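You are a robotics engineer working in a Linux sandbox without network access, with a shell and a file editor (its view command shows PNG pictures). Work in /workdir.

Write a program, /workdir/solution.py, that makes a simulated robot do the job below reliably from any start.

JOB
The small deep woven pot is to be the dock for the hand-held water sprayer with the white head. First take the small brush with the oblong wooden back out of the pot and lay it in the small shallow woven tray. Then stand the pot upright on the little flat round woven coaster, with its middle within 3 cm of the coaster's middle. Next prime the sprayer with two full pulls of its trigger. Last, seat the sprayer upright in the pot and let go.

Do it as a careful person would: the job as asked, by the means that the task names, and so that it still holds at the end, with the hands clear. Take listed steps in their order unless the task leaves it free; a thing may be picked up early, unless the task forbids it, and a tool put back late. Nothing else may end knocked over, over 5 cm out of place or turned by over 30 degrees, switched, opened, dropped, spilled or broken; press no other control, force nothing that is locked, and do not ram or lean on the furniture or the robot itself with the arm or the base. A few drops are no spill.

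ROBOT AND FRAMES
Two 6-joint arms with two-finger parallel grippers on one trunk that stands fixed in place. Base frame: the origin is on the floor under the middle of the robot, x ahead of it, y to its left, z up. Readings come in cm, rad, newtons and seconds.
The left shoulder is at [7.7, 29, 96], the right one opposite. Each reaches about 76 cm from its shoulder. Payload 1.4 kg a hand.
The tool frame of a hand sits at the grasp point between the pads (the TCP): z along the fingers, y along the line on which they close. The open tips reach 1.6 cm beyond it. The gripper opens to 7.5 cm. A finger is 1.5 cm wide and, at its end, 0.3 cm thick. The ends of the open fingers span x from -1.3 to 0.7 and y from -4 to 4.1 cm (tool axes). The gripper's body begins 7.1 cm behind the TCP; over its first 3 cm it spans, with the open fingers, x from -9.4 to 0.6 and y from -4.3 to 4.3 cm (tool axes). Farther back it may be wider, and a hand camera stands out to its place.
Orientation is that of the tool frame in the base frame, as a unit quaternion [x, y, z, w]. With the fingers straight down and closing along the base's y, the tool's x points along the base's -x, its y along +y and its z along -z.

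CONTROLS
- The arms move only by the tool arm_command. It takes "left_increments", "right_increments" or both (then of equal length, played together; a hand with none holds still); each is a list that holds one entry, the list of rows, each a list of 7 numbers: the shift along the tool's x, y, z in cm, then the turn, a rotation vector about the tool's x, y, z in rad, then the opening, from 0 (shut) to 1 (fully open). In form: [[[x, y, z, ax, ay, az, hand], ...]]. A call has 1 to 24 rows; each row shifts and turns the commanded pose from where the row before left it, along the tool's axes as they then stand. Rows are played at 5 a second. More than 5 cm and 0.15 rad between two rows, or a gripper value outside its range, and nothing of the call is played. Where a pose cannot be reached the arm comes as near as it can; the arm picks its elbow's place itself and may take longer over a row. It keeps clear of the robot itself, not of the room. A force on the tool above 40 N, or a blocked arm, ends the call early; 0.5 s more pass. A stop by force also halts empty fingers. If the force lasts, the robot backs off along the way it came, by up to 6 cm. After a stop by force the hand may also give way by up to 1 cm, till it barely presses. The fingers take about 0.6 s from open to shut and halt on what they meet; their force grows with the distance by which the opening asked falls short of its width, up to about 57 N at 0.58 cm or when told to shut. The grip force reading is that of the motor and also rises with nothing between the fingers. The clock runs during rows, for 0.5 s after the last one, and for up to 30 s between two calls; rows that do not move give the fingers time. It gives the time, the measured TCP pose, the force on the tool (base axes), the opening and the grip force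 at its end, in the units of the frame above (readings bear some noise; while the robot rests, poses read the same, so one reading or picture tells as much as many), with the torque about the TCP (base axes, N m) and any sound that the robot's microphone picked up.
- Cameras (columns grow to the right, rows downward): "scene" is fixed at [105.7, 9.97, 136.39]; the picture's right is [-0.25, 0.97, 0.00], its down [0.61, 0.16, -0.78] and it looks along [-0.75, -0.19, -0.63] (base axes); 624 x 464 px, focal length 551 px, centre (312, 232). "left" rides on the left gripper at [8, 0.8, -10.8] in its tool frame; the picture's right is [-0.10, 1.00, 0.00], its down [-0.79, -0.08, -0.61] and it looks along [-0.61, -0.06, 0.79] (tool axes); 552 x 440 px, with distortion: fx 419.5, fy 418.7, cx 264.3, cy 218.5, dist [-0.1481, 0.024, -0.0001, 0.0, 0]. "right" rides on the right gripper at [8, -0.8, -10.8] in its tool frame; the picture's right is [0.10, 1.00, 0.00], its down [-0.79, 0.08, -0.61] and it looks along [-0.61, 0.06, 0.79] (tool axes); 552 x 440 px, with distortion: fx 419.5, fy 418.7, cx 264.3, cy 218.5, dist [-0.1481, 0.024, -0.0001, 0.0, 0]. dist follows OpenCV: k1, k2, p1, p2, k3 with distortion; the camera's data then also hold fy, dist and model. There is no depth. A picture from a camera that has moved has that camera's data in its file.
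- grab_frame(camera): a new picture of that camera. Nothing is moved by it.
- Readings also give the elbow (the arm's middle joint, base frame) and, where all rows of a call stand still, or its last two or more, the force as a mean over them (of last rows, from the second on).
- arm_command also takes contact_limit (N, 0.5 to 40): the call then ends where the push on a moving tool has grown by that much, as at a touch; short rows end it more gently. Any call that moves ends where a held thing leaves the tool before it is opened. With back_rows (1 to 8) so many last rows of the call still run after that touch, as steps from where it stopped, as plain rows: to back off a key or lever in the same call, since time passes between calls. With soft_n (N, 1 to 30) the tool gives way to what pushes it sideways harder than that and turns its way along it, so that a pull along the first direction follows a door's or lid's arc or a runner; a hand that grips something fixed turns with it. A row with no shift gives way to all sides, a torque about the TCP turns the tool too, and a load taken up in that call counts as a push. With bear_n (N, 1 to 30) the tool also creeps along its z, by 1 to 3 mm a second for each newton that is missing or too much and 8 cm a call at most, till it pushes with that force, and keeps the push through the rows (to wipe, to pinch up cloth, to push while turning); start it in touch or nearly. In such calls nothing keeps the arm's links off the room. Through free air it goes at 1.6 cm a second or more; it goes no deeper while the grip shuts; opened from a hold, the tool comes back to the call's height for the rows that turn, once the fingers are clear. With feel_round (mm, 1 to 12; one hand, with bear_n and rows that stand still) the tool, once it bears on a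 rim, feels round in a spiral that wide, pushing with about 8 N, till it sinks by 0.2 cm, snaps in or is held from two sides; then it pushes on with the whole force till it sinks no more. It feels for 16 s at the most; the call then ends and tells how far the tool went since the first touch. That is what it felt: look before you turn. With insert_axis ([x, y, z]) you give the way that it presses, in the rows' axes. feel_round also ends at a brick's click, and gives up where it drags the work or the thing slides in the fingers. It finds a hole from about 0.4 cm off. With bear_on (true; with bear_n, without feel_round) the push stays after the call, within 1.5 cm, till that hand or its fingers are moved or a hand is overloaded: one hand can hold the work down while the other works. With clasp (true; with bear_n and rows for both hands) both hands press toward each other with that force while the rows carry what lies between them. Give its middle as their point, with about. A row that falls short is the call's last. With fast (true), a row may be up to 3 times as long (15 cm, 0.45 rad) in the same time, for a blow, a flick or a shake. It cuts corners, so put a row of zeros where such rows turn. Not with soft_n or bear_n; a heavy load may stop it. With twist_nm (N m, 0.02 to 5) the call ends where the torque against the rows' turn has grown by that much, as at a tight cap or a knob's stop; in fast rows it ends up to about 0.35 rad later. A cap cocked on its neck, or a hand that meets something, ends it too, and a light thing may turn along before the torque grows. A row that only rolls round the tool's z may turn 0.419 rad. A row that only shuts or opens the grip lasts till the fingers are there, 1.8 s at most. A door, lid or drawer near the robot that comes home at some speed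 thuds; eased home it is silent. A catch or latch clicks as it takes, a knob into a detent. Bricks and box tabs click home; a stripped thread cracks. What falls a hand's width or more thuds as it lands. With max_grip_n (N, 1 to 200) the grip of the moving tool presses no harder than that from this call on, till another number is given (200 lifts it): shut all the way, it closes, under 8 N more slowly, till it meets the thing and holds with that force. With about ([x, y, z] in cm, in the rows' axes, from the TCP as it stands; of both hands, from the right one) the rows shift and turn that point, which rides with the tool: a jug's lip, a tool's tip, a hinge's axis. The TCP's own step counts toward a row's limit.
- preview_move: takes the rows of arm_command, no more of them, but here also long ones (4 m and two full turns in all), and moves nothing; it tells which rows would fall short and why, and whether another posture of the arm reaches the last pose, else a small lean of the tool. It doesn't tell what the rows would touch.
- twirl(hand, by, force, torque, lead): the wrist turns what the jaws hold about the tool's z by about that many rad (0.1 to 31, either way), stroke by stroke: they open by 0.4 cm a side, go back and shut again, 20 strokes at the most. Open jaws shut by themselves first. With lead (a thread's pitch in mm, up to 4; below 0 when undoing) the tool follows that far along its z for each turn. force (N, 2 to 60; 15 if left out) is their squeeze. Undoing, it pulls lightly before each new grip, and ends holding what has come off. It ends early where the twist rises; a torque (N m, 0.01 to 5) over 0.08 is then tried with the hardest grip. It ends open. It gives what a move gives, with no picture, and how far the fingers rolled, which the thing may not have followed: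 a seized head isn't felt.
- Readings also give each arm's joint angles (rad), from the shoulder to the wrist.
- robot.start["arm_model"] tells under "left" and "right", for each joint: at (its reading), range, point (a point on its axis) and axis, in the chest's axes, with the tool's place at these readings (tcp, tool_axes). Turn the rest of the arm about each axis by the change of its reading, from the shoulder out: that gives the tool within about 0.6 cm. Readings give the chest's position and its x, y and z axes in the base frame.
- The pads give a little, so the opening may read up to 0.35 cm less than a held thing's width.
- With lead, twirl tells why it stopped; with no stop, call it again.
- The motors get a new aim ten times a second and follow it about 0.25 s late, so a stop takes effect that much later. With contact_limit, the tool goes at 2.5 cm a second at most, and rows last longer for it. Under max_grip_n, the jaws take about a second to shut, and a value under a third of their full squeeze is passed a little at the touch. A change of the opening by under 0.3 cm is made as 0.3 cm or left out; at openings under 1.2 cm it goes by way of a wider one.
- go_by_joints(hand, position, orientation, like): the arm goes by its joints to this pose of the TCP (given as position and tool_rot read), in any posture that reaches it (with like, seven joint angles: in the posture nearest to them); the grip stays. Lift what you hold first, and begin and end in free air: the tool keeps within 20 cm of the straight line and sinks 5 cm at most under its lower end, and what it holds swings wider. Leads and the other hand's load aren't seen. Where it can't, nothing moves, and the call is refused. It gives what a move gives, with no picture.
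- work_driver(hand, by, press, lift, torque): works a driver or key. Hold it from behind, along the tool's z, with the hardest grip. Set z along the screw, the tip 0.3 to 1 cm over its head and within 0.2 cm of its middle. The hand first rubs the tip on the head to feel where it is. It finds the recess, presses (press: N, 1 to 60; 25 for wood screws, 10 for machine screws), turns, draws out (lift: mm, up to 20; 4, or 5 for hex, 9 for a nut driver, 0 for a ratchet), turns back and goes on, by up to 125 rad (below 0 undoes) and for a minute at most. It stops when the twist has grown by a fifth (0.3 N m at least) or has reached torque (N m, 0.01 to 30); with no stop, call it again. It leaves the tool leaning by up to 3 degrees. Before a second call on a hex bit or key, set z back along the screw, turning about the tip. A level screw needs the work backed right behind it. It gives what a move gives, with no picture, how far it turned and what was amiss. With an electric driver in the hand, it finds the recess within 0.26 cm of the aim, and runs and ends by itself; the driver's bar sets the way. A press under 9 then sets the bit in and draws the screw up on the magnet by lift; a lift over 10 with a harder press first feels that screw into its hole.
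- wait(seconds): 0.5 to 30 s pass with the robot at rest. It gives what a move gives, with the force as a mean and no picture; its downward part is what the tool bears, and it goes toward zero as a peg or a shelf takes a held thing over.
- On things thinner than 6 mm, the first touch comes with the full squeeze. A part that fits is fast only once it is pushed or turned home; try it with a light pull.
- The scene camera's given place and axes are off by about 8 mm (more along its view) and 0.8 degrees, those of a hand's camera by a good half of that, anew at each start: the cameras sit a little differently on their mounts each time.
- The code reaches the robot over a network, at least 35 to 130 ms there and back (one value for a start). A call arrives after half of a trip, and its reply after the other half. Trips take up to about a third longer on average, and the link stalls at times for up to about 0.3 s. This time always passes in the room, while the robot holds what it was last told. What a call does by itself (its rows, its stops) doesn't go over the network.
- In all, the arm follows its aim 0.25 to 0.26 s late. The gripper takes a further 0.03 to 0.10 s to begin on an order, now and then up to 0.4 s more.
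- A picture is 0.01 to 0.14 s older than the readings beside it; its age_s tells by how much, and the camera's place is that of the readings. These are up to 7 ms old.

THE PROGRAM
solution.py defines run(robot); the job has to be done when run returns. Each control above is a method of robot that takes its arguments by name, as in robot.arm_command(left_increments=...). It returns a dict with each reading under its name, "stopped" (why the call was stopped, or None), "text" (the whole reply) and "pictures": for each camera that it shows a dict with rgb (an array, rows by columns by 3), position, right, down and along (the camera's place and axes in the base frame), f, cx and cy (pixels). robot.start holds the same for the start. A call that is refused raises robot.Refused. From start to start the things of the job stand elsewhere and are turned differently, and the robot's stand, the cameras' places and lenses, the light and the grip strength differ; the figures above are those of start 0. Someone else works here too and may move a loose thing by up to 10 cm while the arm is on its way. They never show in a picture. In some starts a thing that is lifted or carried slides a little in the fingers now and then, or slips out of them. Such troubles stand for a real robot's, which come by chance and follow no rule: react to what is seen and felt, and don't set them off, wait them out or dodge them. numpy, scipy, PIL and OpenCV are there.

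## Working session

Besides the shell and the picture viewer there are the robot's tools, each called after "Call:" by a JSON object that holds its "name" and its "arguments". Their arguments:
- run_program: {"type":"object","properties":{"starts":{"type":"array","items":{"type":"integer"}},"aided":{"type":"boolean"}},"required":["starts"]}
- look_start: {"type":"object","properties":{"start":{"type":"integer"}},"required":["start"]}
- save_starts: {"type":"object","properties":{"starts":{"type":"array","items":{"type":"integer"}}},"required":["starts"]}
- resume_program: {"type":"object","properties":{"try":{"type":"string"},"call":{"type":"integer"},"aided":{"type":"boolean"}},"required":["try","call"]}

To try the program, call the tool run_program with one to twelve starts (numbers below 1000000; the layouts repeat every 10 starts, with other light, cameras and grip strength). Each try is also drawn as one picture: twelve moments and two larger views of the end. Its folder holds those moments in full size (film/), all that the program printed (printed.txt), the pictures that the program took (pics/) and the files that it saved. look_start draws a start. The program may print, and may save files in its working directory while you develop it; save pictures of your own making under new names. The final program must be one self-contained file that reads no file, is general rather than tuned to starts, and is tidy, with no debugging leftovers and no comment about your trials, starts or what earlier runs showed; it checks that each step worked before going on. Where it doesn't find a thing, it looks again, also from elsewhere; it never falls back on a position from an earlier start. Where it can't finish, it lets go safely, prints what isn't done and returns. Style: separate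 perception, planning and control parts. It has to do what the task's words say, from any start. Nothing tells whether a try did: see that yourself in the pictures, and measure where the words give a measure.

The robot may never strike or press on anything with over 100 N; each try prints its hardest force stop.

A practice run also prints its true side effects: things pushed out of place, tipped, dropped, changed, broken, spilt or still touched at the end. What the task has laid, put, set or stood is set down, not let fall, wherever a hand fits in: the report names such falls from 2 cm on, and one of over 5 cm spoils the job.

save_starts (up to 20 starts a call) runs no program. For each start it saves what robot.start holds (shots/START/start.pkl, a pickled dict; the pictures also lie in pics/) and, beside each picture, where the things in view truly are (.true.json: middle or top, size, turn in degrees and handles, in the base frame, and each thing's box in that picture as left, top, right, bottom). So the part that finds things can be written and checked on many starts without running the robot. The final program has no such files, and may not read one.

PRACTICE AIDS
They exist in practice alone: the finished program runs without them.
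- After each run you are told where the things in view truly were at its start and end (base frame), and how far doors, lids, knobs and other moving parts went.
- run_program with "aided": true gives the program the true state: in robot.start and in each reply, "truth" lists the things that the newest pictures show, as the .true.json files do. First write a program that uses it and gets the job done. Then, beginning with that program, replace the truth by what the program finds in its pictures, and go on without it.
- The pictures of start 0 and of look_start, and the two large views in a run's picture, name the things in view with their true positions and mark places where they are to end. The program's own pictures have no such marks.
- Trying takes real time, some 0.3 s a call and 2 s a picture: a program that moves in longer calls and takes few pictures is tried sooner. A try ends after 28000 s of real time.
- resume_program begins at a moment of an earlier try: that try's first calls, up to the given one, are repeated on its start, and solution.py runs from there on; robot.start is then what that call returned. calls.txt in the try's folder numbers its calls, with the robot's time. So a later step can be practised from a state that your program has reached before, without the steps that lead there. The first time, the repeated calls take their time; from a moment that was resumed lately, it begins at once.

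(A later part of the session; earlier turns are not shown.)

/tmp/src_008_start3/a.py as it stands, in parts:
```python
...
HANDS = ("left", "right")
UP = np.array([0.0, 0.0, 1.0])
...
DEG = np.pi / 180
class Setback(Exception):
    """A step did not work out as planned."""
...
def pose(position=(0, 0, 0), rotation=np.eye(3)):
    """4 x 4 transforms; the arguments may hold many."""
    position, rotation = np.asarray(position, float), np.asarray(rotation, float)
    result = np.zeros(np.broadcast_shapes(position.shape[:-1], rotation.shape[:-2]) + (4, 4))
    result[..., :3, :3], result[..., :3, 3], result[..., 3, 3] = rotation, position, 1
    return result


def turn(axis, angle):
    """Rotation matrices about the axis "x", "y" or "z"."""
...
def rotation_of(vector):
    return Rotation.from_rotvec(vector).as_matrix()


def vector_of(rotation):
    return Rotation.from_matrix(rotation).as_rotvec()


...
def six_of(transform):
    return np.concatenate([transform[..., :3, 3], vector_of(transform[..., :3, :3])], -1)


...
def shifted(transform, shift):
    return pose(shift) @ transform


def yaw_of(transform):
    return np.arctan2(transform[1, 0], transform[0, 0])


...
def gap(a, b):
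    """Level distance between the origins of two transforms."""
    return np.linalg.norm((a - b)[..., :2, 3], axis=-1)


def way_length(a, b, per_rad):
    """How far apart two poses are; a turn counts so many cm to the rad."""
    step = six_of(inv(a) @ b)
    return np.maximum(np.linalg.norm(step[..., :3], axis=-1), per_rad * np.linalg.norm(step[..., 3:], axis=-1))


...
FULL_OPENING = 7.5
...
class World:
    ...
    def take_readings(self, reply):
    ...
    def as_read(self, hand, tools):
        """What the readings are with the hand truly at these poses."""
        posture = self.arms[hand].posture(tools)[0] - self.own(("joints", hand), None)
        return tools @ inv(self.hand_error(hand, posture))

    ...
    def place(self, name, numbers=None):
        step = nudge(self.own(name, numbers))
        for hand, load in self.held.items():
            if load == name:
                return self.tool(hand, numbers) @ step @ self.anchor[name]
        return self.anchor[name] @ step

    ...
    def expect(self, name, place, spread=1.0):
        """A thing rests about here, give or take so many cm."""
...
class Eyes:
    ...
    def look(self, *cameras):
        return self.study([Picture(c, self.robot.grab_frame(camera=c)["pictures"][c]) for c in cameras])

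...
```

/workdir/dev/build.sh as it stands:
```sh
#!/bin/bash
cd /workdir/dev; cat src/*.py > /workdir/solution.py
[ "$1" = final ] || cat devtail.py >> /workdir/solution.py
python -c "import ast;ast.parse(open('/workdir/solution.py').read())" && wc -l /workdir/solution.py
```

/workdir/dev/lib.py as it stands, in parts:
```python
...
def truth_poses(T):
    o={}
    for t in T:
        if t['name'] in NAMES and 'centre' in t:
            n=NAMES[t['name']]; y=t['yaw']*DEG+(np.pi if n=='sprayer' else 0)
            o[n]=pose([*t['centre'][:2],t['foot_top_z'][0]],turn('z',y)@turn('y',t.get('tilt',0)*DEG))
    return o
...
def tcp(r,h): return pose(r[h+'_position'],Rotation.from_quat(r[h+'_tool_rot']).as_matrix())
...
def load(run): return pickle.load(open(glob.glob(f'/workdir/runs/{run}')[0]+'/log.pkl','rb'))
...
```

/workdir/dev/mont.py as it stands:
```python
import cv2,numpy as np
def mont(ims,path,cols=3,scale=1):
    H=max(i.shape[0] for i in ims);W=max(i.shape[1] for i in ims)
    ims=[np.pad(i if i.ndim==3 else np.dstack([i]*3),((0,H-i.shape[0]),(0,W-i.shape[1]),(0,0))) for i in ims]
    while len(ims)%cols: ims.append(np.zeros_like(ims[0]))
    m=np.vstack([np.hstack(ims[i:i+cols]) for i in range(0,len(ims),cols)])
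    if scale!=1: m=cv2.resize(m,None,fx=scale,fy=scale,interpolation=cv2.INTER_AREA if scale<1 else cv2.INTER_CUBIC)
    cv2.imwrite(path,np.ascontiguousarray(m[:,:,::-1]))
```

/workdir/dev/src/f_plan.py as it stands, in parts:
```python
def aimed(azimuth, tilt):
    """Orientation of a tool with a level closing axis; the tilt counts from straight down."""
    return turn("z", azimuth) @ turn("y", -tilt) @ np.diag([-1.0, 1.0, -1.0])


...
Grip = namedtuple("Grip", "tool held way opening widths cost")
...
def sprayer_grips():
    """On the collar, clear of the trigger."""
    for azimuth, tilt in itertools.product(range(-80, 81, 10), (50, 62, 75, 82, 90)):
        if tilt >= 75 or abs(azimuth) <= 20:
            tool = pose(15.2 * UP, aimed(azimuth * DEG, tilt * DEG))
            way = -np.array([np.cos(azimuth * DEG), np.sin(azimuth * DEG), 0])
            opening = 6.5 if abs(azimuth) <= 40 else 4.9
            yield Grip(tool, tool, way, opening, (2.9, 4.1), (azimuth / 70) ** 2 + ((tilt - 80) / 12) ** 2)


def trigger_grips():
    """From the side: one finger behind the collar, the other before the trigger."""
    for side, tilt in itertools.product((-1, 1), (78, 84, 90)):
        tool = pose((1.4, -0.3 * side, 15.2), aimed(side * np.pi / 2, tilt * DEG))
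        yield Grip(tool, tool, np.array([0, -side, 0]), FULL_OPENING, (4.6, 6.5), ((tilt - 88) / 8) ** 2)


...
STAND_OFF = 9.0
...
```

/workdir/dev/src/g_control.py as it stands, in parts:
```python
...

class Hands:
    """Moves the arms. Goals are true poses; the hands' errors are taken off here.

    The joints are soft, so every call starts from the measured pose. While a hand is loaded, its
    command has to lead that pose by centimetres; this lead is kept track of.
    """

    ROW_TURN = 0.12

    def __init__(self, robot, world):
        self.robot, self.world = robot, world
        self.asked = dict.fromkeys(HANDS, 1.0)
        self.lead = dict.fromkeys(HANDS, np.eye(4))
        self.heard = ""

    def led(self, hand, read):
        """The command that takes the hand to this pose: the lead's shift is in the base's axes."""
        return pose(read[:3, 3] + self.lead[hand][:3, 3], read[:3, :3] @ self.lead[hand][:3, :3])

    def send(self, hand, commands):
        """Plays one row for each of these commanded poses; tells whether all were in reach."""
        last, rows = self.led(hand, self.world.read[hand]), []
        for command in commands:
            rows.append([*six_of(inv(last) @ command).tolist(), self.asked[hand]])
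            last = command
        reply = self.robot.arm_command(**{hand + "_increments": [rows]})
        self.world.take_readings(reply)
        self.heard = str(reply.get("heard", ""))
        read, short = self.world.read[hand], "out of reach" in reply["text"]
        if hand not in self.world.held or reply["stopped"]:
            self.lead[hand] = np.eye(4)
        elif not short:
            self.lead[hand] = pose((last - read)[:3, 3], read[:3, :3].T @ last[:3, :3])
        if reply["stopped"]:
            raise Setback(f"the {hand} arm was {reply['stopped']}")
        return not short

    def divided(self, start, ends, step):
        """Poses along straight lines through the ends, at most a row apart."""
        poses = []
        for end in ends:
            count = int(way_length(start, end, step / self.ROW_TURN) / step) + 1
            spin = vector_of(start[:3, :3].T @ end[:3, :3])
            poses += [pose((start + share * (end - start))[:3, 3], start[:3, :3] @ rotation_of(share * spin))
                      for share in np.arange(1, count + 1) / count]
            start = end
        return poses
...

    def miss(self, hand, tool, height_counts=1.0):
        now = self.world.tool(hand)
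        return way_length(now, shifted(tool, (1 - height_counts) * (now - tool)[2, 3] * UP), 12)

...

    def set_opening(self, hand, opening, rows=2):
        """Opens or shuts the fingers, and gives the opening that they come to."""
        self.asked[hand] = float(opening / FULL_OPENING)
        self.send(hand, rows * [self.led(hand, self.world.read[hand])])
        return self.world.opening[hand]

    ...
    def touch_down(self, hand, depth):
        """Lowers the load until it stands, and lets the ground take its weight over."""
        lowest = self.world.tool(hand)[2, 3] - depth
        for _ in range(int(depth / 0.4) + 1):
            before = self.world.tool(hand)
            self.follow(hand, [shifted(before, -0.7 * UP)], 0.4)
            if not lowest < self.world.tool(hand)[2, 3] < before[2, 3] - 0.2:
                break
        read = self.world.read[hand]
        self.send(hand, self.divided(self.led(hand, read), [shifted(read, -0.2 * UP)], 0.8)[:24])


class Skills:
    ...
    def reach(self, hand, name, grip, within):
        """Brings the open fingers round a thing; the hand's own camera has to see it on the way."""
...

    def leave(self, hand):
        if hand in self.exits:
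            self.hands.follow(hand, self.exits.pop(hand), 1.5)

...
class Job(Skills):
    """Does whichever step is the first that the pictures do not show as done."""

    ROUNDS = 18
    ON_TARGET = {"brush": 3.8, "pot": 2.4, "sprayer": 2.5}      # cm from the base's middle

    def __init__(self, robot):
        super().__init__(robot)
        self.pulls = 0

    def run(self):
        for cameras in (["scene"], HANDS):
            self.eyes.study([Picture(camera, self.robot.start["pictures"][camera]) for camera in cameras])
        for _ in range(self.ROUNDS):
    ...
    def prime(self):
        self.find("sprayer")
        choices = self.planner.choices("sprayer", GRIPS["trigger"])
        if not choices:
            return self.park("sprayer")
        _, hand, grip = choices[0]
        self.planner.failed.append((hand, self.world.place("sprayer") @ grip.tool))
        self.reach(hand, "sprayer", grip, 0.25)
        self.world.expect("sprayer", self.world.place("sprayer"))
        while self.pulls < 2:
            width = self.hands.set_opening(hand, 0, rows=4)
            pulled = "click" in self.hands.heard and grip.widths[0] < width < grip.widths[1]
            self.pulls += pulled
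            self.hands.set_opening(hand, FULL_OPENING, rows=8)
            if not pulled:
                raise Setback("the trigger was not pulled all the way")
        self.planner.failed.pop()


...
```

View /workdir/view/a.png

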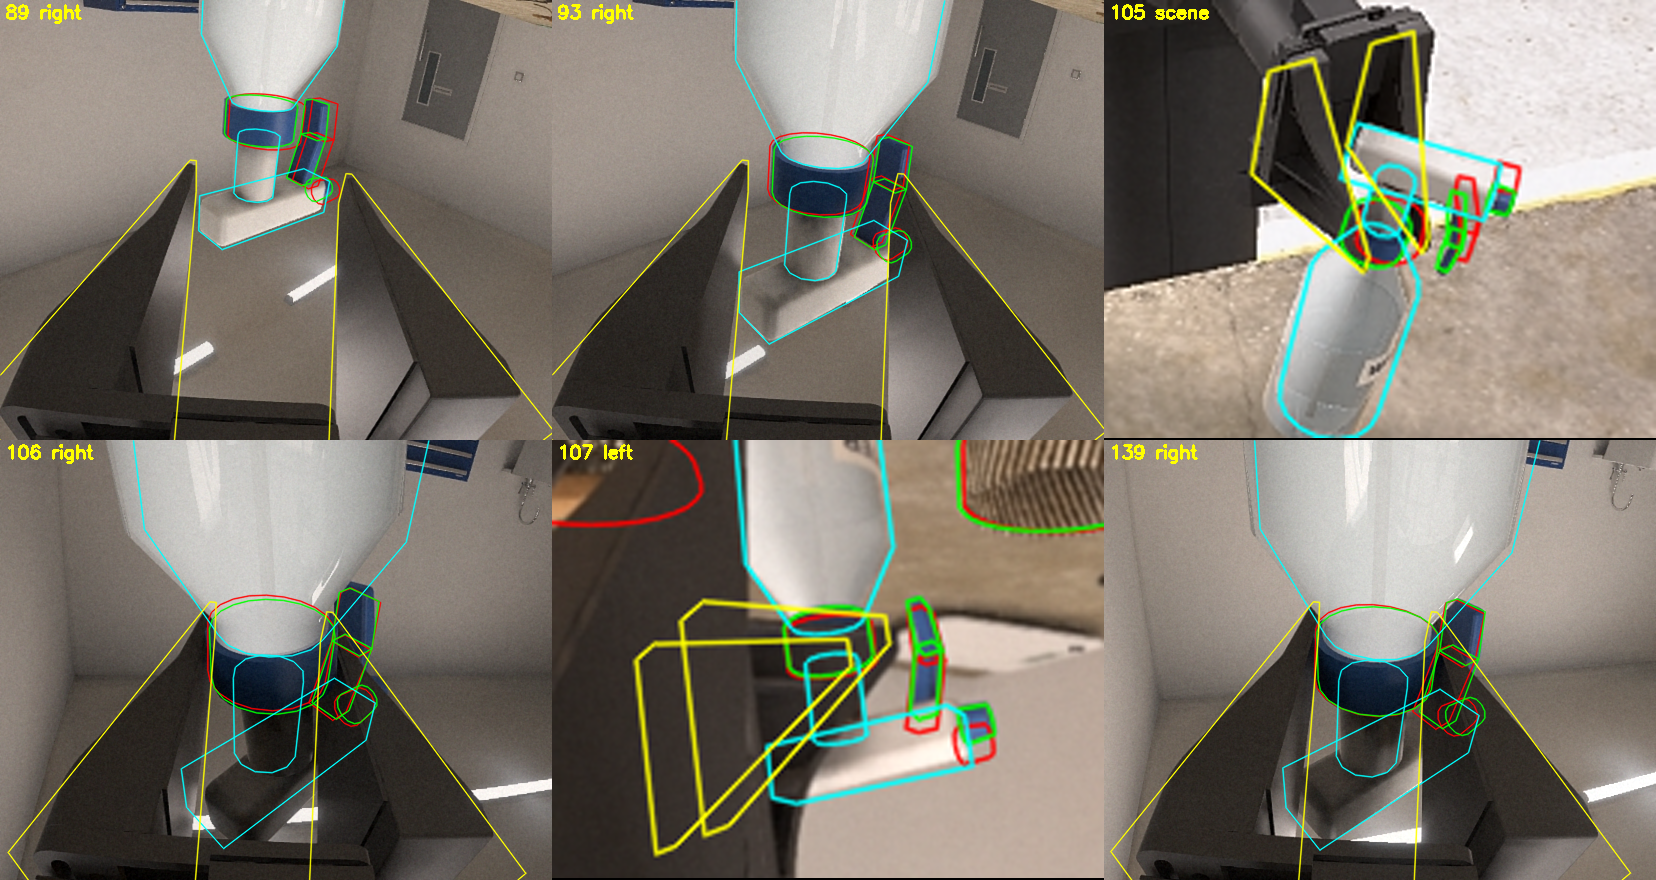

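```bash
cd /workdir/dev; cat > pr.py <<'E'
"""truth of the sprayer while it is primed and gripped: pr.py GLOB"""
from lib import *
for d in sorted(glob.glob(f'/workdir/runs/{sys.argv[1]}*')):
    L=pickle.load(open(d+'/log.pkl','rb')); T={}; t0=None
    for i,(n,k,r) in enumerate(L):
        for t in r.get('truth') or []:
            if t['name']=='water sprayer' and 'centre' in t: t0=t
        T[i]=t0
    cl=[i for i,(n,k,r) in enumerate(L) if 'click' in str(r.get('heard',''))]
    if not cl: print(os.path.basename(d),'no click'); continue
    h='left' if 'left_increments' in L[cl[0]][1] else 'right'; P=truth_poses([T[cl[0]-1]])['sprayer']; R=turn('z',-yaw_of(P))
    def s(i,t1,R): t=T[i]; return f"({(R@(np.array(t['centre'])-t1['centre']))[0]:+.1f},{(R@(np.array(t['centre'])-t1['centre']))[1]:+.1f} t{t.get('tilt',0)} y{t['yaw']-t1['yaw']:+.0f})"
    print(os.path.basename(d),h[0],*[(f"o{L[i][2][h+'_opening']:.1f}" if h+'_opening' in L[i][2] else '')+s(i,T[cl[0]-1],R) for i in range(cl[0],cl[-1]+3)],end=' || ')
    for i in range(cl[-1]+3,len(L)-1):
        r=L[i][2]
        for h in HANDS:
            if h+'_increments' in L[i][1] and 'refused' not in r and L[i][1][h+'_increments'][0][-1][6]==0 and not any(np.abs(L[i][1][h+'_increments'][0][-1][:3])>1e-6) and r[h+'_position'][2]>84:
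                z=(turn('z',-yaw_of(truth_poses([T[i-1]])['sprayer']))@tcp(r,h)[:3,2]); print(f"grip {i} az{np.arctan2(z[1],z[0])/DEG:.0f} o{r[h+'_opening']}",s(i,T[i-1],turn('z',-np.arctan2(*tcp(r,h)[1::-1,2]))),end=' ')
    print()
E
python pr.py '00[678]' 2>&1 | tail -30
```

```text
006_start0 r o5.3(+0.3,-0.1 t1 y-1) o7.5(+0.3,+0.0 t0 y+0) o5.2(+0.4,+0.0 t2 y-1) o7.5(+0.5,+0.1 t1 y+0) o7.5(+0.9,+0.9 t0 y+17) || grip 89 az-46 o3.57 (-0.0,-0.1 t4 y+1) 
007_start0 r o5.3(+0.5,-0.1 t1 y+0) o7.5(+0.3,-0.0 t0 y+0) o5.2(+0.8,-0.0 t2 y+0) o7.5(+0.1,-0.1 t0 y+2) o7.5(+0.1,-0.1 t0 y+2) || grip 99 az-41 o3.57 (-0.1,-0.2 t4 y+2) 
007_start1 r o5.2(+0.3,-0.1 t1 y-1) o7.5(+0.2,+0.1 t0 y+2) o5.2(+0.5,+0.1 t2 y+4) o7.5(+0.6,+0.1 t1 y+3) o7.5(+1.2,+1.4 t0 y+31) || grip 141 az-49 o3.56 (-0.0,-0.2 t2 y+1) 
007_start2 r o5.3(+0.8,-0.1 t1 y+0) o7.5(+0.4,+0.0 t0 y+1) o5.2(+0.9,-0.1 t2 y+1) o7.5(+0.6,-0.1 t0 y+2) o7.5(+0.6,+0.0 t0 y+3) || grip 99 az-31 o0.0 (+0.3,-0.6 t13 y+7) grip 115 az-40 o3.65 (-0.5,-0.2 t4 y+0) 
007_start3 r o5.2(+0.7,-0.0 t1 y+0) o7.5(+0.0,+0.0 t0 y+0) o5.2(+0.5,-0.0 t1 y+1) o7.5(+0.6,-0.0 t0 y+1) o7.5(+0.6,-0.0 t0 y+2) || grip 99 az-32 o0.0 (+0.7,-1.0 t19 y+2) grip 116 az-31 o0.0 (+1.1,-1.1 t21 y+14) grip 138 az-32 o0.0 (+0.4,-1.0 t19 y+2) grip 154 az-32 o0.0 (+8.4,+0.3 t80 y+25) 
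007_start4 r o5.2(+0.3,-0.1 t2 y+0) o7.5(+0.4,+0.0 t1 y-1) o5.2(+0.4,+0.0 t2 y+0) o7.5(+0.5,+0.1 t1 y+0) o7.5(+0.8,+0.5 t0 y+10) || grip 95 az-48 o3.57 (+0.0,-0.2 t3 y+2) 
007_start5 no click
007_start6 l o5.3(+0.6,+0.0 t2 y+0) o7.5(-0.3,-0.1 t0 y+2) o5.2(+0.5,+0.0 t2 y+2) o7.5(-0.3,-0.0 t0 y+0) o7.5(-0.4,-0.0 t0 y-1) || grip 100 az-35 o3.5 (+0.0,-0.4 t3 y+0) 
007_start7 no click
007_start8 l o5.3(+0.6,-0.0 t1 y+0) o7.5(+0.7,-0.0 t0 y+0) o5.2(+1.0,-0.0 t3 y+1) o7.5(+1.1,-0.0 t2 y+0) o7.5(+1.5,+0.2 t0 y+4) || grip 178 az-35 o0.0 (+0.1,-1.3 t17 y+2) grip 209 az-38 o0.0 (+6.1,-6.4 t90 y+50) 
007_start9 l o6.1(+0.4,+0.0 t0 y-3) o7.5(-0.1,-0.0 t0 y+0) o7.5(-0.1,-0.0 t0 y+0) (-0.1,-0.0 t0 y+0) o7.5(-0.1,-0.0 t0 y+0) o7.5(-0.1,-0.0 t0 y+0) (-0.1,-0.0 t0 y+0) (-0.1,-0.0 t0 y+0) o7.5(-0.1,-0.0 t0 y+0) o7.5(-0.1,-0.0 t0 y+0) (-0.1,-0.0 t0 y+0) o7.5(-0.1,-0.0 t0 y+0) (-0.1,-0.0 t0 y+0) o7.5(-0.2,-0.1 t1 y+1) o7.5(-0.2,-0.1 t1 y+1) o5.3(+0.5,-0.1 t3 y+2) o7.5(+0.8,+0.1 t1 y+3) o6.3(+1.4,+0.1 t3 y+2) o7.5(+1.0,+0.1 t1 y+2) o7.5(+1.4,+0.8 t0 y+16) (+1.4,+0.8 t0 y+16) o7.5(+1.4,+0.8 t0 y+16) o7.5(+1.4,+0.8 t0 y+16) o7.5(+1.4,+0.8 t0 y+16) (+1.4,+0.8 t0 y+16) (+1.4,+0.8 t0 y+16) o7.5(+1.4,+0.8 t0 y+16) (+1.4,+0.8 t0 y+16) o7.5(+1.4,+0.8 t0 y+16) (+1.4,+0.8 t0 y+16) o7.5(+1.4,+0.8 t0 y+16) o7.5(+1.4,+0.7 t1 y+17) o7.5(+1.5,+0.6 t1 y+18) o5.3(+2.0,+0.8 t2 y+19) o7.5(+2.4,+1.0 t1 y+17) o7.5(+2.6,+1.1 t0 y+20) || grip 138 az-39 o3.58 (-0.0,-0.2 t2 y+0) 
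008_start3 r o5.3(+0.7,+0.0 t2 y+0) o7.5(+0.4,+0.1 t0 y+3) o5.2(+0.9,+0.1 t3 y+2) o7.5(+0.5,+0.1 t0 y+2) o7.5(+0.5,+0.1 t0 y+3) || grip 95 az-49 o3.6 (-0.1,-0.6 t10 y-5) grip 128 az-48 o3.64 (-0.0,-0.5 t4 y+2) 
008_start5 l o5.3(+0.3,-0.0 t2 y-1) o7.5(+0.4,+0.1 t1 y+1) o6.2(+0.9,+0.2 t2 y+0) o7.5(+0.1,+0.2 t0 y+2) o7.5(+0.0,+0.2 t0 y+2) || grip 96 az-67 o3.61 (+0.1,-0.7 t7 y+0) 
008_start7 l o5.3(+0.5,+0.0 t2 y-1) o7.5(+0.5,+0.1 t1 y+0) o5.2(+1.2,+0.1 t6 y+0) o7.4(+1.2,+0.2 t5 y+0) o7.4(+2.1,+1.8 t0 y+33) || grip 136 az-57 o3.6 (-0.2,-0.8 t7 y+2) 
008_start8 l o5.2(+1.0,+0.1 t4 y+1) o7.5(+1.0,+0.2 t2 y+2) o5.1(+1.7,+0.2 t7 y+1) o7.5(+1.6,+0.2 t6 y+2) o7.5(+2.5,+2.1 t0 y+39) || grip 104 az-59 o3.57 (-0.2,-0.5 t5 y+1) 
```

```bash
cd /workdir/dev; python - <<'E'
s=open('src/g_control.py').read()
a=s.index('class Hands:'); b=s.index('    def miss(self')
s=s[:a]+'''class Hands:
    """Moves the arms. Goals are true poses; the hands' errors are taken off here.

    The joints are soft, so every call starts from the measured posture, and the command has to be
    ahead of that: by the play that friction leaves each joint, and by the sag under a load.
    """

    ROW_TURN = 0.12
    PLAY = DEG * np.array([0.2, 0.62, 0.45, 0.42, 0.32, 0.3])       # the shoulder's at a reach of 50 cm

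    def __init__(self, robot, world):
        self.robot, self.world = robot, world
        self.asked = dict.fromkeys(HANDS, 1.0)
        self.sag, self.play = dict.fromkeys(HANDS, np.zeros(6)), dict.fromkeys(HANDS, np.zeros(6))
        self.heard = ""

    def command(self, hand):
        """The pose that the hand is told to hold."""
        return self.world.arms[hand].tool(self.world.posture[hand] + self.sag[hand] + self.play[hand])

    def send(self, hand, commands, **options):
        """Plays one row for each of these commanded poses; tells whether all were in reach."""
        world, rows = self.world, []
        for last, command in itertools.pairwise([self.command(hand), *commands]):
            rows.append([*six_of(inv(last) @ command).tolist(), self.asked[hand]])
        return rows, options

    def divided(self, start, ends, step):
        """Poses along straight lines through the ends, at most a row apart."""
        poses = []
        for end in ends:
            count = int(way_length(start, end, step / self.ROW_TURN) / step) + 1
            spin = vector_of(start[:3, :3].T @ end[:3, :3])
            poses += [pose((start + share * (end - start))[:3, 3], start[:3, :3] @ rotation_of(share * spin))
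                      for share in np.arange(1, count + 1) / count]
            start = end
        return poses

'''+s[b:]
a=s.index('    def send(self'); b=s.index('    def miss(self')
s=s[:a]+'''    def send(self, hand, commands, play, **options):
        """Plays one row for each of these commanded poses; tells whether all were in reach."""
        world = self.world
        rows = [[*six_of(inv(last) @ command).tolist(), self.asked[hand]]
                for last, command in itertools.pairwise([self.command(hand), *commands])]
        reply = self.robot.arm_command(**{hand + "_increments": [rows]}, **options)
        world.take_readings(reply)
        self.heard, short = str(reply.get("heard", "")), "out of reach" in reply["text"]
        self.play[hand] = np.zeros(6) if reply["stopped"] else play
        if hand not in world.held or reply["stopped"]:
            self.sag[hand] = np.zeros(6)
        elif not short:
            self.sag[hand] = world.arms[hand].posture(commands[-1])[0] - world.posture[hand] - play
        if reply["stopped"]:
            raise Setback(f"the {hand} arm was {reply['stopped']}")
        return not short

    def divided(self, start, ends, step):
        """Poses along straight lines through the ends, at most a row apart."""
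        poses = []
        for end in ends:
            count = int(way_length(start, end, step / self.ROW_TURN) / step) + 1
            spin = vector_of(start[:3, :3].T @ end[:3, :3])
            poses += [pose((start + share * (end - start))[:3, 3], start[:3, :3] @ rotation_of(share * spin))
                      for share in np.arange(1, count + 1) / count]
            start = end
        return poses

    def advance(self, hand, reads, step):
        """One call through these poses as they are to be read, with the play taken up on the way."""
        arm, last, play, commands = self.world.arms[hand], self.world.posture[hand], self.play[hand], []
        for read in reads:
            posture = arm.posture(read)[0]
            most = self.PLAY * (1, gap(read, pose(arm.base)) / 50, 1, 1, 1, 1)
            play, last = np.clip(play + 4 * (posture - last), -most, most), posture
            commands.append(arm.tool(posture + self.sag[hand] + play))
        return self.send(hand, self.divided(self.command(hand), commands, step)[:24], play)

    def follow(self, hand, tools, step, per_call=18):
        """Goes through these poses by at most this many cm a row; tells whether all were in reach."""
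        way = self.divided(self.world.read[hand], self.world.as_read(hand, np.array(tools)), step)
        return all(self.advance(hand, way[i:i + per_call], 1.1 * step) for i in range(0, len(way), per_call))

'''+s[b:]
s=s.replace('''    def set_opening(self, hand, opening, rows=2):
        """Opens or shuts the fingers, and gives the opening that they come to."""
        self.asked[hand] = float(opening / FULL_OPENING)
        self.send(hand, rows * [self.led(hand, self.world.read[hand])])
''','''    def set_opening(self, hand, opening, rows=2, force=200):
        """Opens or shuts the fingers, and gives the opening that they come to."""
        self.asked[hand] = float(opening / FULL_OPENING)
        self.send(hand, rows * [self.command(hand)], self.play[hand], max_grip_n=force)
''')
s=s.replace('''        read = self.world.read[hand]
        self.send(hand, self.divided(self.led(hand, read), [shifted(read, -0.2 * UP)], 0.8)[:24])
''','''        self.send(hand, self.divided(self.command(hand), [self.world.read[hand]], 0.8)[:24], np.zeros(6))
''')
s=s.replace("self.hands.follow(hand, self.exits.pop(hand), 1.5)","self.hands.follow(hand, self.exits.pop(hand), 1.0, per_call=3)")
s=s.replace('''        self.world.expect("sprayer", self.world.place("sprayer"))
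        while self.pulls < 2:
            width = self.hands.set_opening(hand, 0, rows=4)
            pulled = "click" in self.hands.heard and grip.widths[0] < width < grip.widths[1]
            self.pulls += pulled
            self.hands.set_opening(hand, FULL_OPENING, rows=8)
            if not pulled:
''','''        while self.pulls < 2:
            width = self.hands.set_opening(hand, 0, rows=8, force=self.PULL)
            pulled = "click" in self.hands.heard and grip.widths[0] < width < grip.widths[1]
            self.pulls += pulled
            self.hands.set_opening(hand, FULL_OPENING, rows=8)
            self.recentre(hand, "sprayer", grip)
            if not pulled:
''')
s=s.replace('''    def leave(self, hand):''','''    def recentre(self, hand, name, grip):
        """Follows a thing that has shifted between the open fingers, so that it stands free of them."""
        world = self.world
        for _ in range(3):
            world.expect(name, world.place(name), 0.6)
            if not self.eyes.look(hand)[name] or self.hands.miss(hand, world.place(name) @ grip.tool, 0.3) < 0.35:
                break
            self.hands.follow(hand, [world.place(name) @ grip.tool], 0.8)
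        self.exits[hand] = [world.place(name) @ shifted(grip.tool, STAND_OFF * grip.way)]

    def leave(self, hand):''')
s=s.replace("    ROUNDS = 18\n","    ROUNDS = 18\n    PULL = 22       # N on the trigger\n")
open('src/g_control.py','w').write(s)

s=open('src/f_plan.py').read()
s=s.replace('''    """On the collar, clear of the trigger."""
    for azimuth, tilt in itertools.product(range(-80, 81, 10), (50, 62, 75, 82, 90)):
        if tilt >= 75 or abs(azimuth) <= 20:
            tool = pose(15.2 * UP, aimed(azimuth * DEG, tilt * DEG))
            way = -np.array([np.cos(azimuth * DEG), np.sin(azimuth * DEG), 0])
            opening = 6.5 if abs(azimuth) <= 40 else 4.9
            yield Grip(tool, tool, way, opening, (2.9, 4.1), (azimuth / 70) ** 2 + ((tilt - 80) / 12) ** 2)
''','''    """Low on the collar, clear of the trigger; the tail of the head is above the fingers or between them."""
    for azimuth, tilt in itertools.product(range(-80, 81, 10), (50, 62, 75, 82, 90)):
        if tilt >= 82 or abs(azimuth) <= 10:
            way = -np.array([np.cos(azimuth * DEG), np.sin(azimuth * DEG), 0])
            tool = pose(14.85 * UP + 0.35 * way, aimed(azimuth * DEG, tilt * DEG))
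            opening = 6.5 if abs(azimuth) <= 40 else 4.9
            yield Grip(tool, tool, way, opening, (2.9, 4.1), (azimuth / 70) ** 2 + ((tilt - 88) / 12) ** 2)
''')
s=s.replace("pose((1.4, -0.3 * side, 15.2), aimed","pose((1.4, -0.4 * side, 14.95), aimed")
open('src/f_plan.py','w').write(s)
E
./build.sh; python t8.py 2>&1 | tail -42
```

```text
1417 /workdir/solution.py
0 | bru 1.2 r az  90 t 20 > az  60 t 20 off0.0 z8.4,8.4,4.9 | pot 0.5 r az  30 t 45 > az  20 t 45 off0.0 z2.5,2.7,2.7 | prime 0.5 r az  -0 t 90 | spr 0.5 r az  70 t 90 > az  40 t 90 off0.0 z2.5,8.6,8.6 2.1s
1 | bru 1.3 r az  90 t 20 > az  40 t 20 off0.0 z8.4,8.4,4.9 | pot 0.5 r az  30 t 45 > az  20 t 45 off0.0 z2.5,2.7,2.7 | prime 0.5 r az  -0 t 90 | spr 0.4 r az  60 t 90 > az  40 t 90 off0.0 z2.5,8.6,8.6 2.9s
2 | bru 1.7 r az  90 t 20 > az  40 t 20 off0.0 z8.4,8.4,4.9 | pot 0.5 r az  15 t 45 > az  15 t 45 off0.0 z2.5,2.7,2.7 | prime 0.3 r az  -0 t 90 | spr 0.6 r az  50 t 90 > az  30 t 90 off0.0 z2.5,8.6,8.6 1.9s
3 | bru 1.6 r az  90 t 20 > az  40 t 20 off0.0 z8.4,8.4,4.9 | pot 3.2 r az  30 t 53 > az  60 t 53 off0.0 z2.5,2.7,2.7 | prime 0.3 r az  -0 t 90 | spr 0.5 r az  50 t 90 > az  30 t 90 off0.0 z2.5,8.8,8.6 2.9s
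4 | bru 1.6 r az  90 t 20 > az  40 t 20 off0.0 z8.4,8.4,4.9 | pot 1.5 r az  30 t 45 > az  40 t 45 off0.0 z2.5,2.7,2.7 | prime 0.3 r az  -0 t 90 | spr 0.6 r az  50 t 90 > az  30 t 90 off0.0 z2.5,8.6,8.6 2.7s
5 | bru 2.0 l az -90 t 30 > az -70 t 30 off0.0 z8.4,8.4,4.9 | pot 1.0 l az -30 t 45 > az -60 t 45 off0.0 z2.5,2.7,2.7 | prime 1.6 l az  -0 t 78 | spr 1.4 l az  50 t 90 > az  10 t 90 off0.0 z2.5,8.6,8.6 2.6s
6 | bru 2.6 r az  90 t 30 > az  30 t 30 off0.0 z8.4,8.4,4.9 | pot 21.8 r az  30 t 60 > az  60 t 60 off0.8 z2.5,2.7,2.7 | prime 0.2 l az  -0 t 90 | spr 0.5 r az  50 t 90 > az  30 t 90 off0.0 z2.5,8.7,8.6 2.5s
7 | bru 2.2 r az  90 t 30 > az  50 t 30 off0.0 z8.4,8.4,4.9 | pot 17.9 l az -30 t 60 > az -40 t 60 off0.8 z2.5,2.7,2.7 | prime 0.3 l az  -0 t 84 | spr 0.5 r az  60 t 90 > az  40 t 90 off0.0 z2.8,8.7,8.6 2.9s
8 | bru 1.2 r az  90 t 20 > az  60 t 20 off0.0 z8.4,8.4,4.9 | pot 1.7 l az -45 t 45 > az -55 t 45 off0.0 z2.5,2.7,2.7 | prime 1.4 l az  -0 t 84 | spr 0.4 r az  60 t 90 > az  40 t 90 off0.0 z2.5,8.6,8.6 2.9s
9 | bru 1.5 r az  90 t 20 > az  40 t 20 off0.0 z8.4,8.4,4.9 | pot 0.5 r az  15 t 45 > az  15 t 45 off0.0 z2.5,2.7,2.7 | prime 0.5 l az  -0 t 84 | spr 0.4 r az  60 t 90 > az  40 t 90 off0.0 z2.5,8.6,8.6 2.1s
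480 0.49738407135009766
1.5976072599690285 right 1.6550116539001465
```

Call:
{"name": "run_program", "arguments": {"starts": [103,107,108,106], "aided": true}}

```text
start 103: the program ran to its end; ended at 230 s after 164 calls; force stops 0; side effects: none; picture: runs/009_start103/film.png
truly, at the start (base frame, cm): small bristle brush middle [48.0, -9.0, 74.1], turned -90.0 degrees; small woven tray middle [50.3, -29.3, 73.1], turned -66.0 degrees; woven pot middle [48.0, -9.0, 75.0], turned -90.0 degrees; woven coaster middle [69.9, -5.9, 72.2], turned -134.0 degrees; trigger of the sprayer middle [61.0, 10.9, 89.1], turned to -0.0 degrees (shut 0.0, open 20.0); water sprayer middle [61.0, 7.0, 79.8], turned -90.0 degrees; woven pot top [48.0, -9.0, 72.3], turned -90.0 degrees; spray head of the water sprayer middle [61.0, 8.7, 83.1], turned -90.0 degrees
truly, at the end (base frame, cm): small bristle brush middle [50.3, -29.4, 74.1], turned -139.0 degrees; small woven tray middle [50.3, -29.3, 73.1], turned -66.0 degrees; woven pot middle [70.3, -5.6, 75.3], turned -106.0 degrees; woven coaster middle [69.9, -5.9, 72.2], turned -134.0 degrees; trigger of the sprayer middle [72.4, -1.4, 89.9], turned to -0.0 degrees (shut 0.0, open 20.0); water sprayer middle [71.4, -5.2, 80.6], turned -105.0 degrees; peeled vine middle [35.6, 47.5, 72.1]; whole vine middle [50.1, 41.3, 72.4]; whole vine middle [51.2, 42.0, 72.4]; lid middle [51.0, -59.0, 83.9], turned -90.0 degrees; whole vine middle [51.2, 50.9, 72.4]; wood varnish tin middle [51.0, -59.0, 77.8], turned -90.0 degrees; long whole vine middle [35.3, 67.5, 72.2]; paint brush middle [67.0, -47.0, 72.8], turned 85.0 degrees
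truly, parts that move: trigger of the sprayer turns from 0 (shut) to 20 (open) degrees: -0 at the start, -0 to 20 on the way, -0 at the end
Trying to seat the sprayer in the pot: the right arm was stopped in row 3 (right hand): the arm was blocked; the commanded pose is now the measured one
The job is done.

start 107: the program ran to its end; ended at 210 s after 145 calls; force stops 0; side effects: none; picture: runs/009_start107/film.png
truly, at the start (base frame, cm): small bristle brush middle [52.0, -3.9, 74.1], turned -90.0 degrees; small woven tray middle [44.3, -23.5, 73.1], turned 112.0 degrees; woven pot middle [52.0, -3.9, 75.0], turned -90.0 degrees; woven coaster middle [72.4, 0.2, 72.2], turned -27.0 degrees; trigger of the sprayer middle [65.0, 16.0, 89.1], turned to -0.0 degrees (shut 0.0, open 20.0); water sprayer middle [65.0, 12.1, 79.8], turned -90.0 degrees; woven pot top [52.0, -3.9, 72.3], turned -90.0 degrees; spray head of the water sprayer middle [65.0, 13.8, 83.1], turned -90.0 degrees
truly, at the end (base frame, cm): small bristle brush middle [44.9, -23.2, 74.1], turned -130.0 degrees; small woven tray middle [44.3, -23.5, 73.1], turned 112.0 degrees; woven pot middle [73.3, 0.2, 75.3], turned -60.0 degrees; woven coaster middle [72.4, 0.2, 72.2], turned -27.0 degrees; trigger of the sprayer middle [75.3, 4.0, 89.9], turned to -0.0 degrees (shut 0.0, open 20.0); water sprayer middle [74.2, 0.2, 80.6], turned -106.0 degrees; peeled vine middle [35.6, 47.6, 72.1]; whole vine middle [50.1, 41.3, 72.4]; whole vine middle [51.2, 42.0, 72.4]; lid middle [51.0, -59.0, 83.9], turned -90.0 degrees; whole vine middle [41.3, 56.3, 72.4]; whole vine middle [51.1, 50.9, 72.4]; wood varnish tin middle [51.0, -59.0, 77.8], turned -90.0 degrees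; long whole vine middle [35.3, 67.5, 72.2]; whole vine middle [45.0, 66.3, 72.7]
truly, parts that move: trigger of the sprayer turns from 0 (shut) to 20 (open) degrees: -0 at the start, -0 to 20 on the way, -0 at the end
The job is done.

start 108: the program ran to its end; ended at 331 s after 248 calls; force stops 0; side effects: none; picture: runs/009_start108/film.png
truly, at the start (base frame, cm): small bristle brush middle [47.0, 1.9, 74.1], turned -90.0 degrees; small woven tray middle [43.6, -22.7, 73.1], turned -8.0 degrees; woven pot middle [47.0, 1.9, 75.0], turned -90.0 degrees; woven coaster middle [66.3, 2.2, 72.2], turned -152.0 degrees; trigger of the sprayer middle [60.0, 21.8, 89.1], turned to -0.0 degrees (shut 0.0, open 20.0); water sprayer middle [60.0, 17.9, 79.8], turned -90.0 degrees; woven pot top [47.0, 1.9, 72.3], turned -90.0 degrees; spray head of the water sprayer middle [60.0, 19.6, 83.1], turned -90.0 degrees
truly, at the end (base frame, cm): small bristle brush middle [43.8, -22.7, 74.1], turned -119.0 degrees; small woven tray middle [43.6, -22.7, 73.1], turned -8.0 degrees; woven pot middle [66.4, 2.1, 75.3], turned -98.0 degrees; trigger of the sprayer middle [67.3, 6.2, 89.9], turned to -0.0 degrees (shut 0.0, open 20.0); water sprayer middle [67.5, 2.2, 80.6], turned -87.0 degrees; lid middle [46.0, -54.0, 83.9], turned -90.0 degrees; whole vine middle [45.1, 46.3, 72.4]; whole vine middle [46.2, 47.0, 72.4]; wood varnish tin middle [46.0, -54.0, 77.8], turned -90.0 degrees; whole vine middle [46.2, 55.9, 72.4]; paint brush middle [66.0, -36.1, 72.8], turned 85.0 degrees
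truly, parts that move: trigger of the sprayer turns from 0 (shut) to 20 (open) degrees: -0 at the start, -0 to 20 on the way, -0 at the end
Trying to seat the sprayer in the pot: the right arm was stopped in row 3 (right hand): the arm was blocked; the commanded pose is now the measured one
Trying to seat the sprayer in the pot: the right arm was stopped in row 4 (right hand): the arm was blocked; the commanded pose is now the measured one
Trying to seat the sprayer in the pot: the right arm was stopped in row 1 (right hand): the arm was blocked; the commanded pose is now the measured one
Putting the sprayer aside: the right arm was stopped in row 2 (right hand): the arm was blocked; the commanded pose is now the measured one
The job is done.

start 106: the program ran to its end; ended at 222 s after 148 calls; force stops 0; side effects: none; picture: runs/009_start106/film.png
truly, at the start (base frame, cm): small bristle brush middle [54.6, -9.0, 74.1], turned -90.0 degrees; small woven tray middle [59.3, -30.2, 73.1], turned -170.0 degrees; woven pot middle [54.6, -9.0, 75.0], turned -90.0 degrees; woven coaster middle [74.1, -5.2, 72.2], turned -151.0 degrees; trigger of the sprayer middle [67.6, 10.9, 89.1], turned to -0.0 degrees (shut 0.0, open 20.0); water sprayer middle [67.6, 7.0, 79.8], turned -90.0 degrees; woven pot top [54.6, -9.0, 72.3], turned -90.0 degrees; spray head of the water sprayer middle [67.6, 8.7, 83.1], turned -90.0 degrees
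truly, at the end (base frame, cm): small bristle brush middle [60.1, -30.2, 74.1], turned -150.0 degrees; small woven tray middle [59.3, -30.2, 73.1], turned -170.0 degrees; woven pot middle [74.5, -4.8, 75.3], turned -73.0 degrees; woven coaster middle [74.1, -5.2, 72.2], turned -150.0 degrees; trigger of the sprayer middle [77.2, -2.7, 89.9], turned to -0.0 degrees (shut 0.0, open 20.0); water sprayer middle [75.2, -6.1, 80.6], turned -121.0 degrees; peeled vine middle [30.6, 47.5, 72.1]; whole vine middle [45.1, 41.3, 72.4]; whole vine middle [46.2, 42.0, 72.4]; lid middle [46.0, -59.0, 83.9], turned -90.0 degrees; whole vine middle [36.3, 56.3, 72.4]; whole vine middle [46.2, 50.9, 72.4]; wood varnish tin middle [46.0, -59.0, 77.8], turned -90.0 degrees; whole vine middle [40.0, 66.3, 72.7]; long whole vine middle [30.3, 67.5, 72.2]
truly, parts that move: trigger of the sprayer turns from 0 (shut) to 20 (open) degrees: -0 at the start, -0 to 20 on the way, -0 at the end
The job is done.
```

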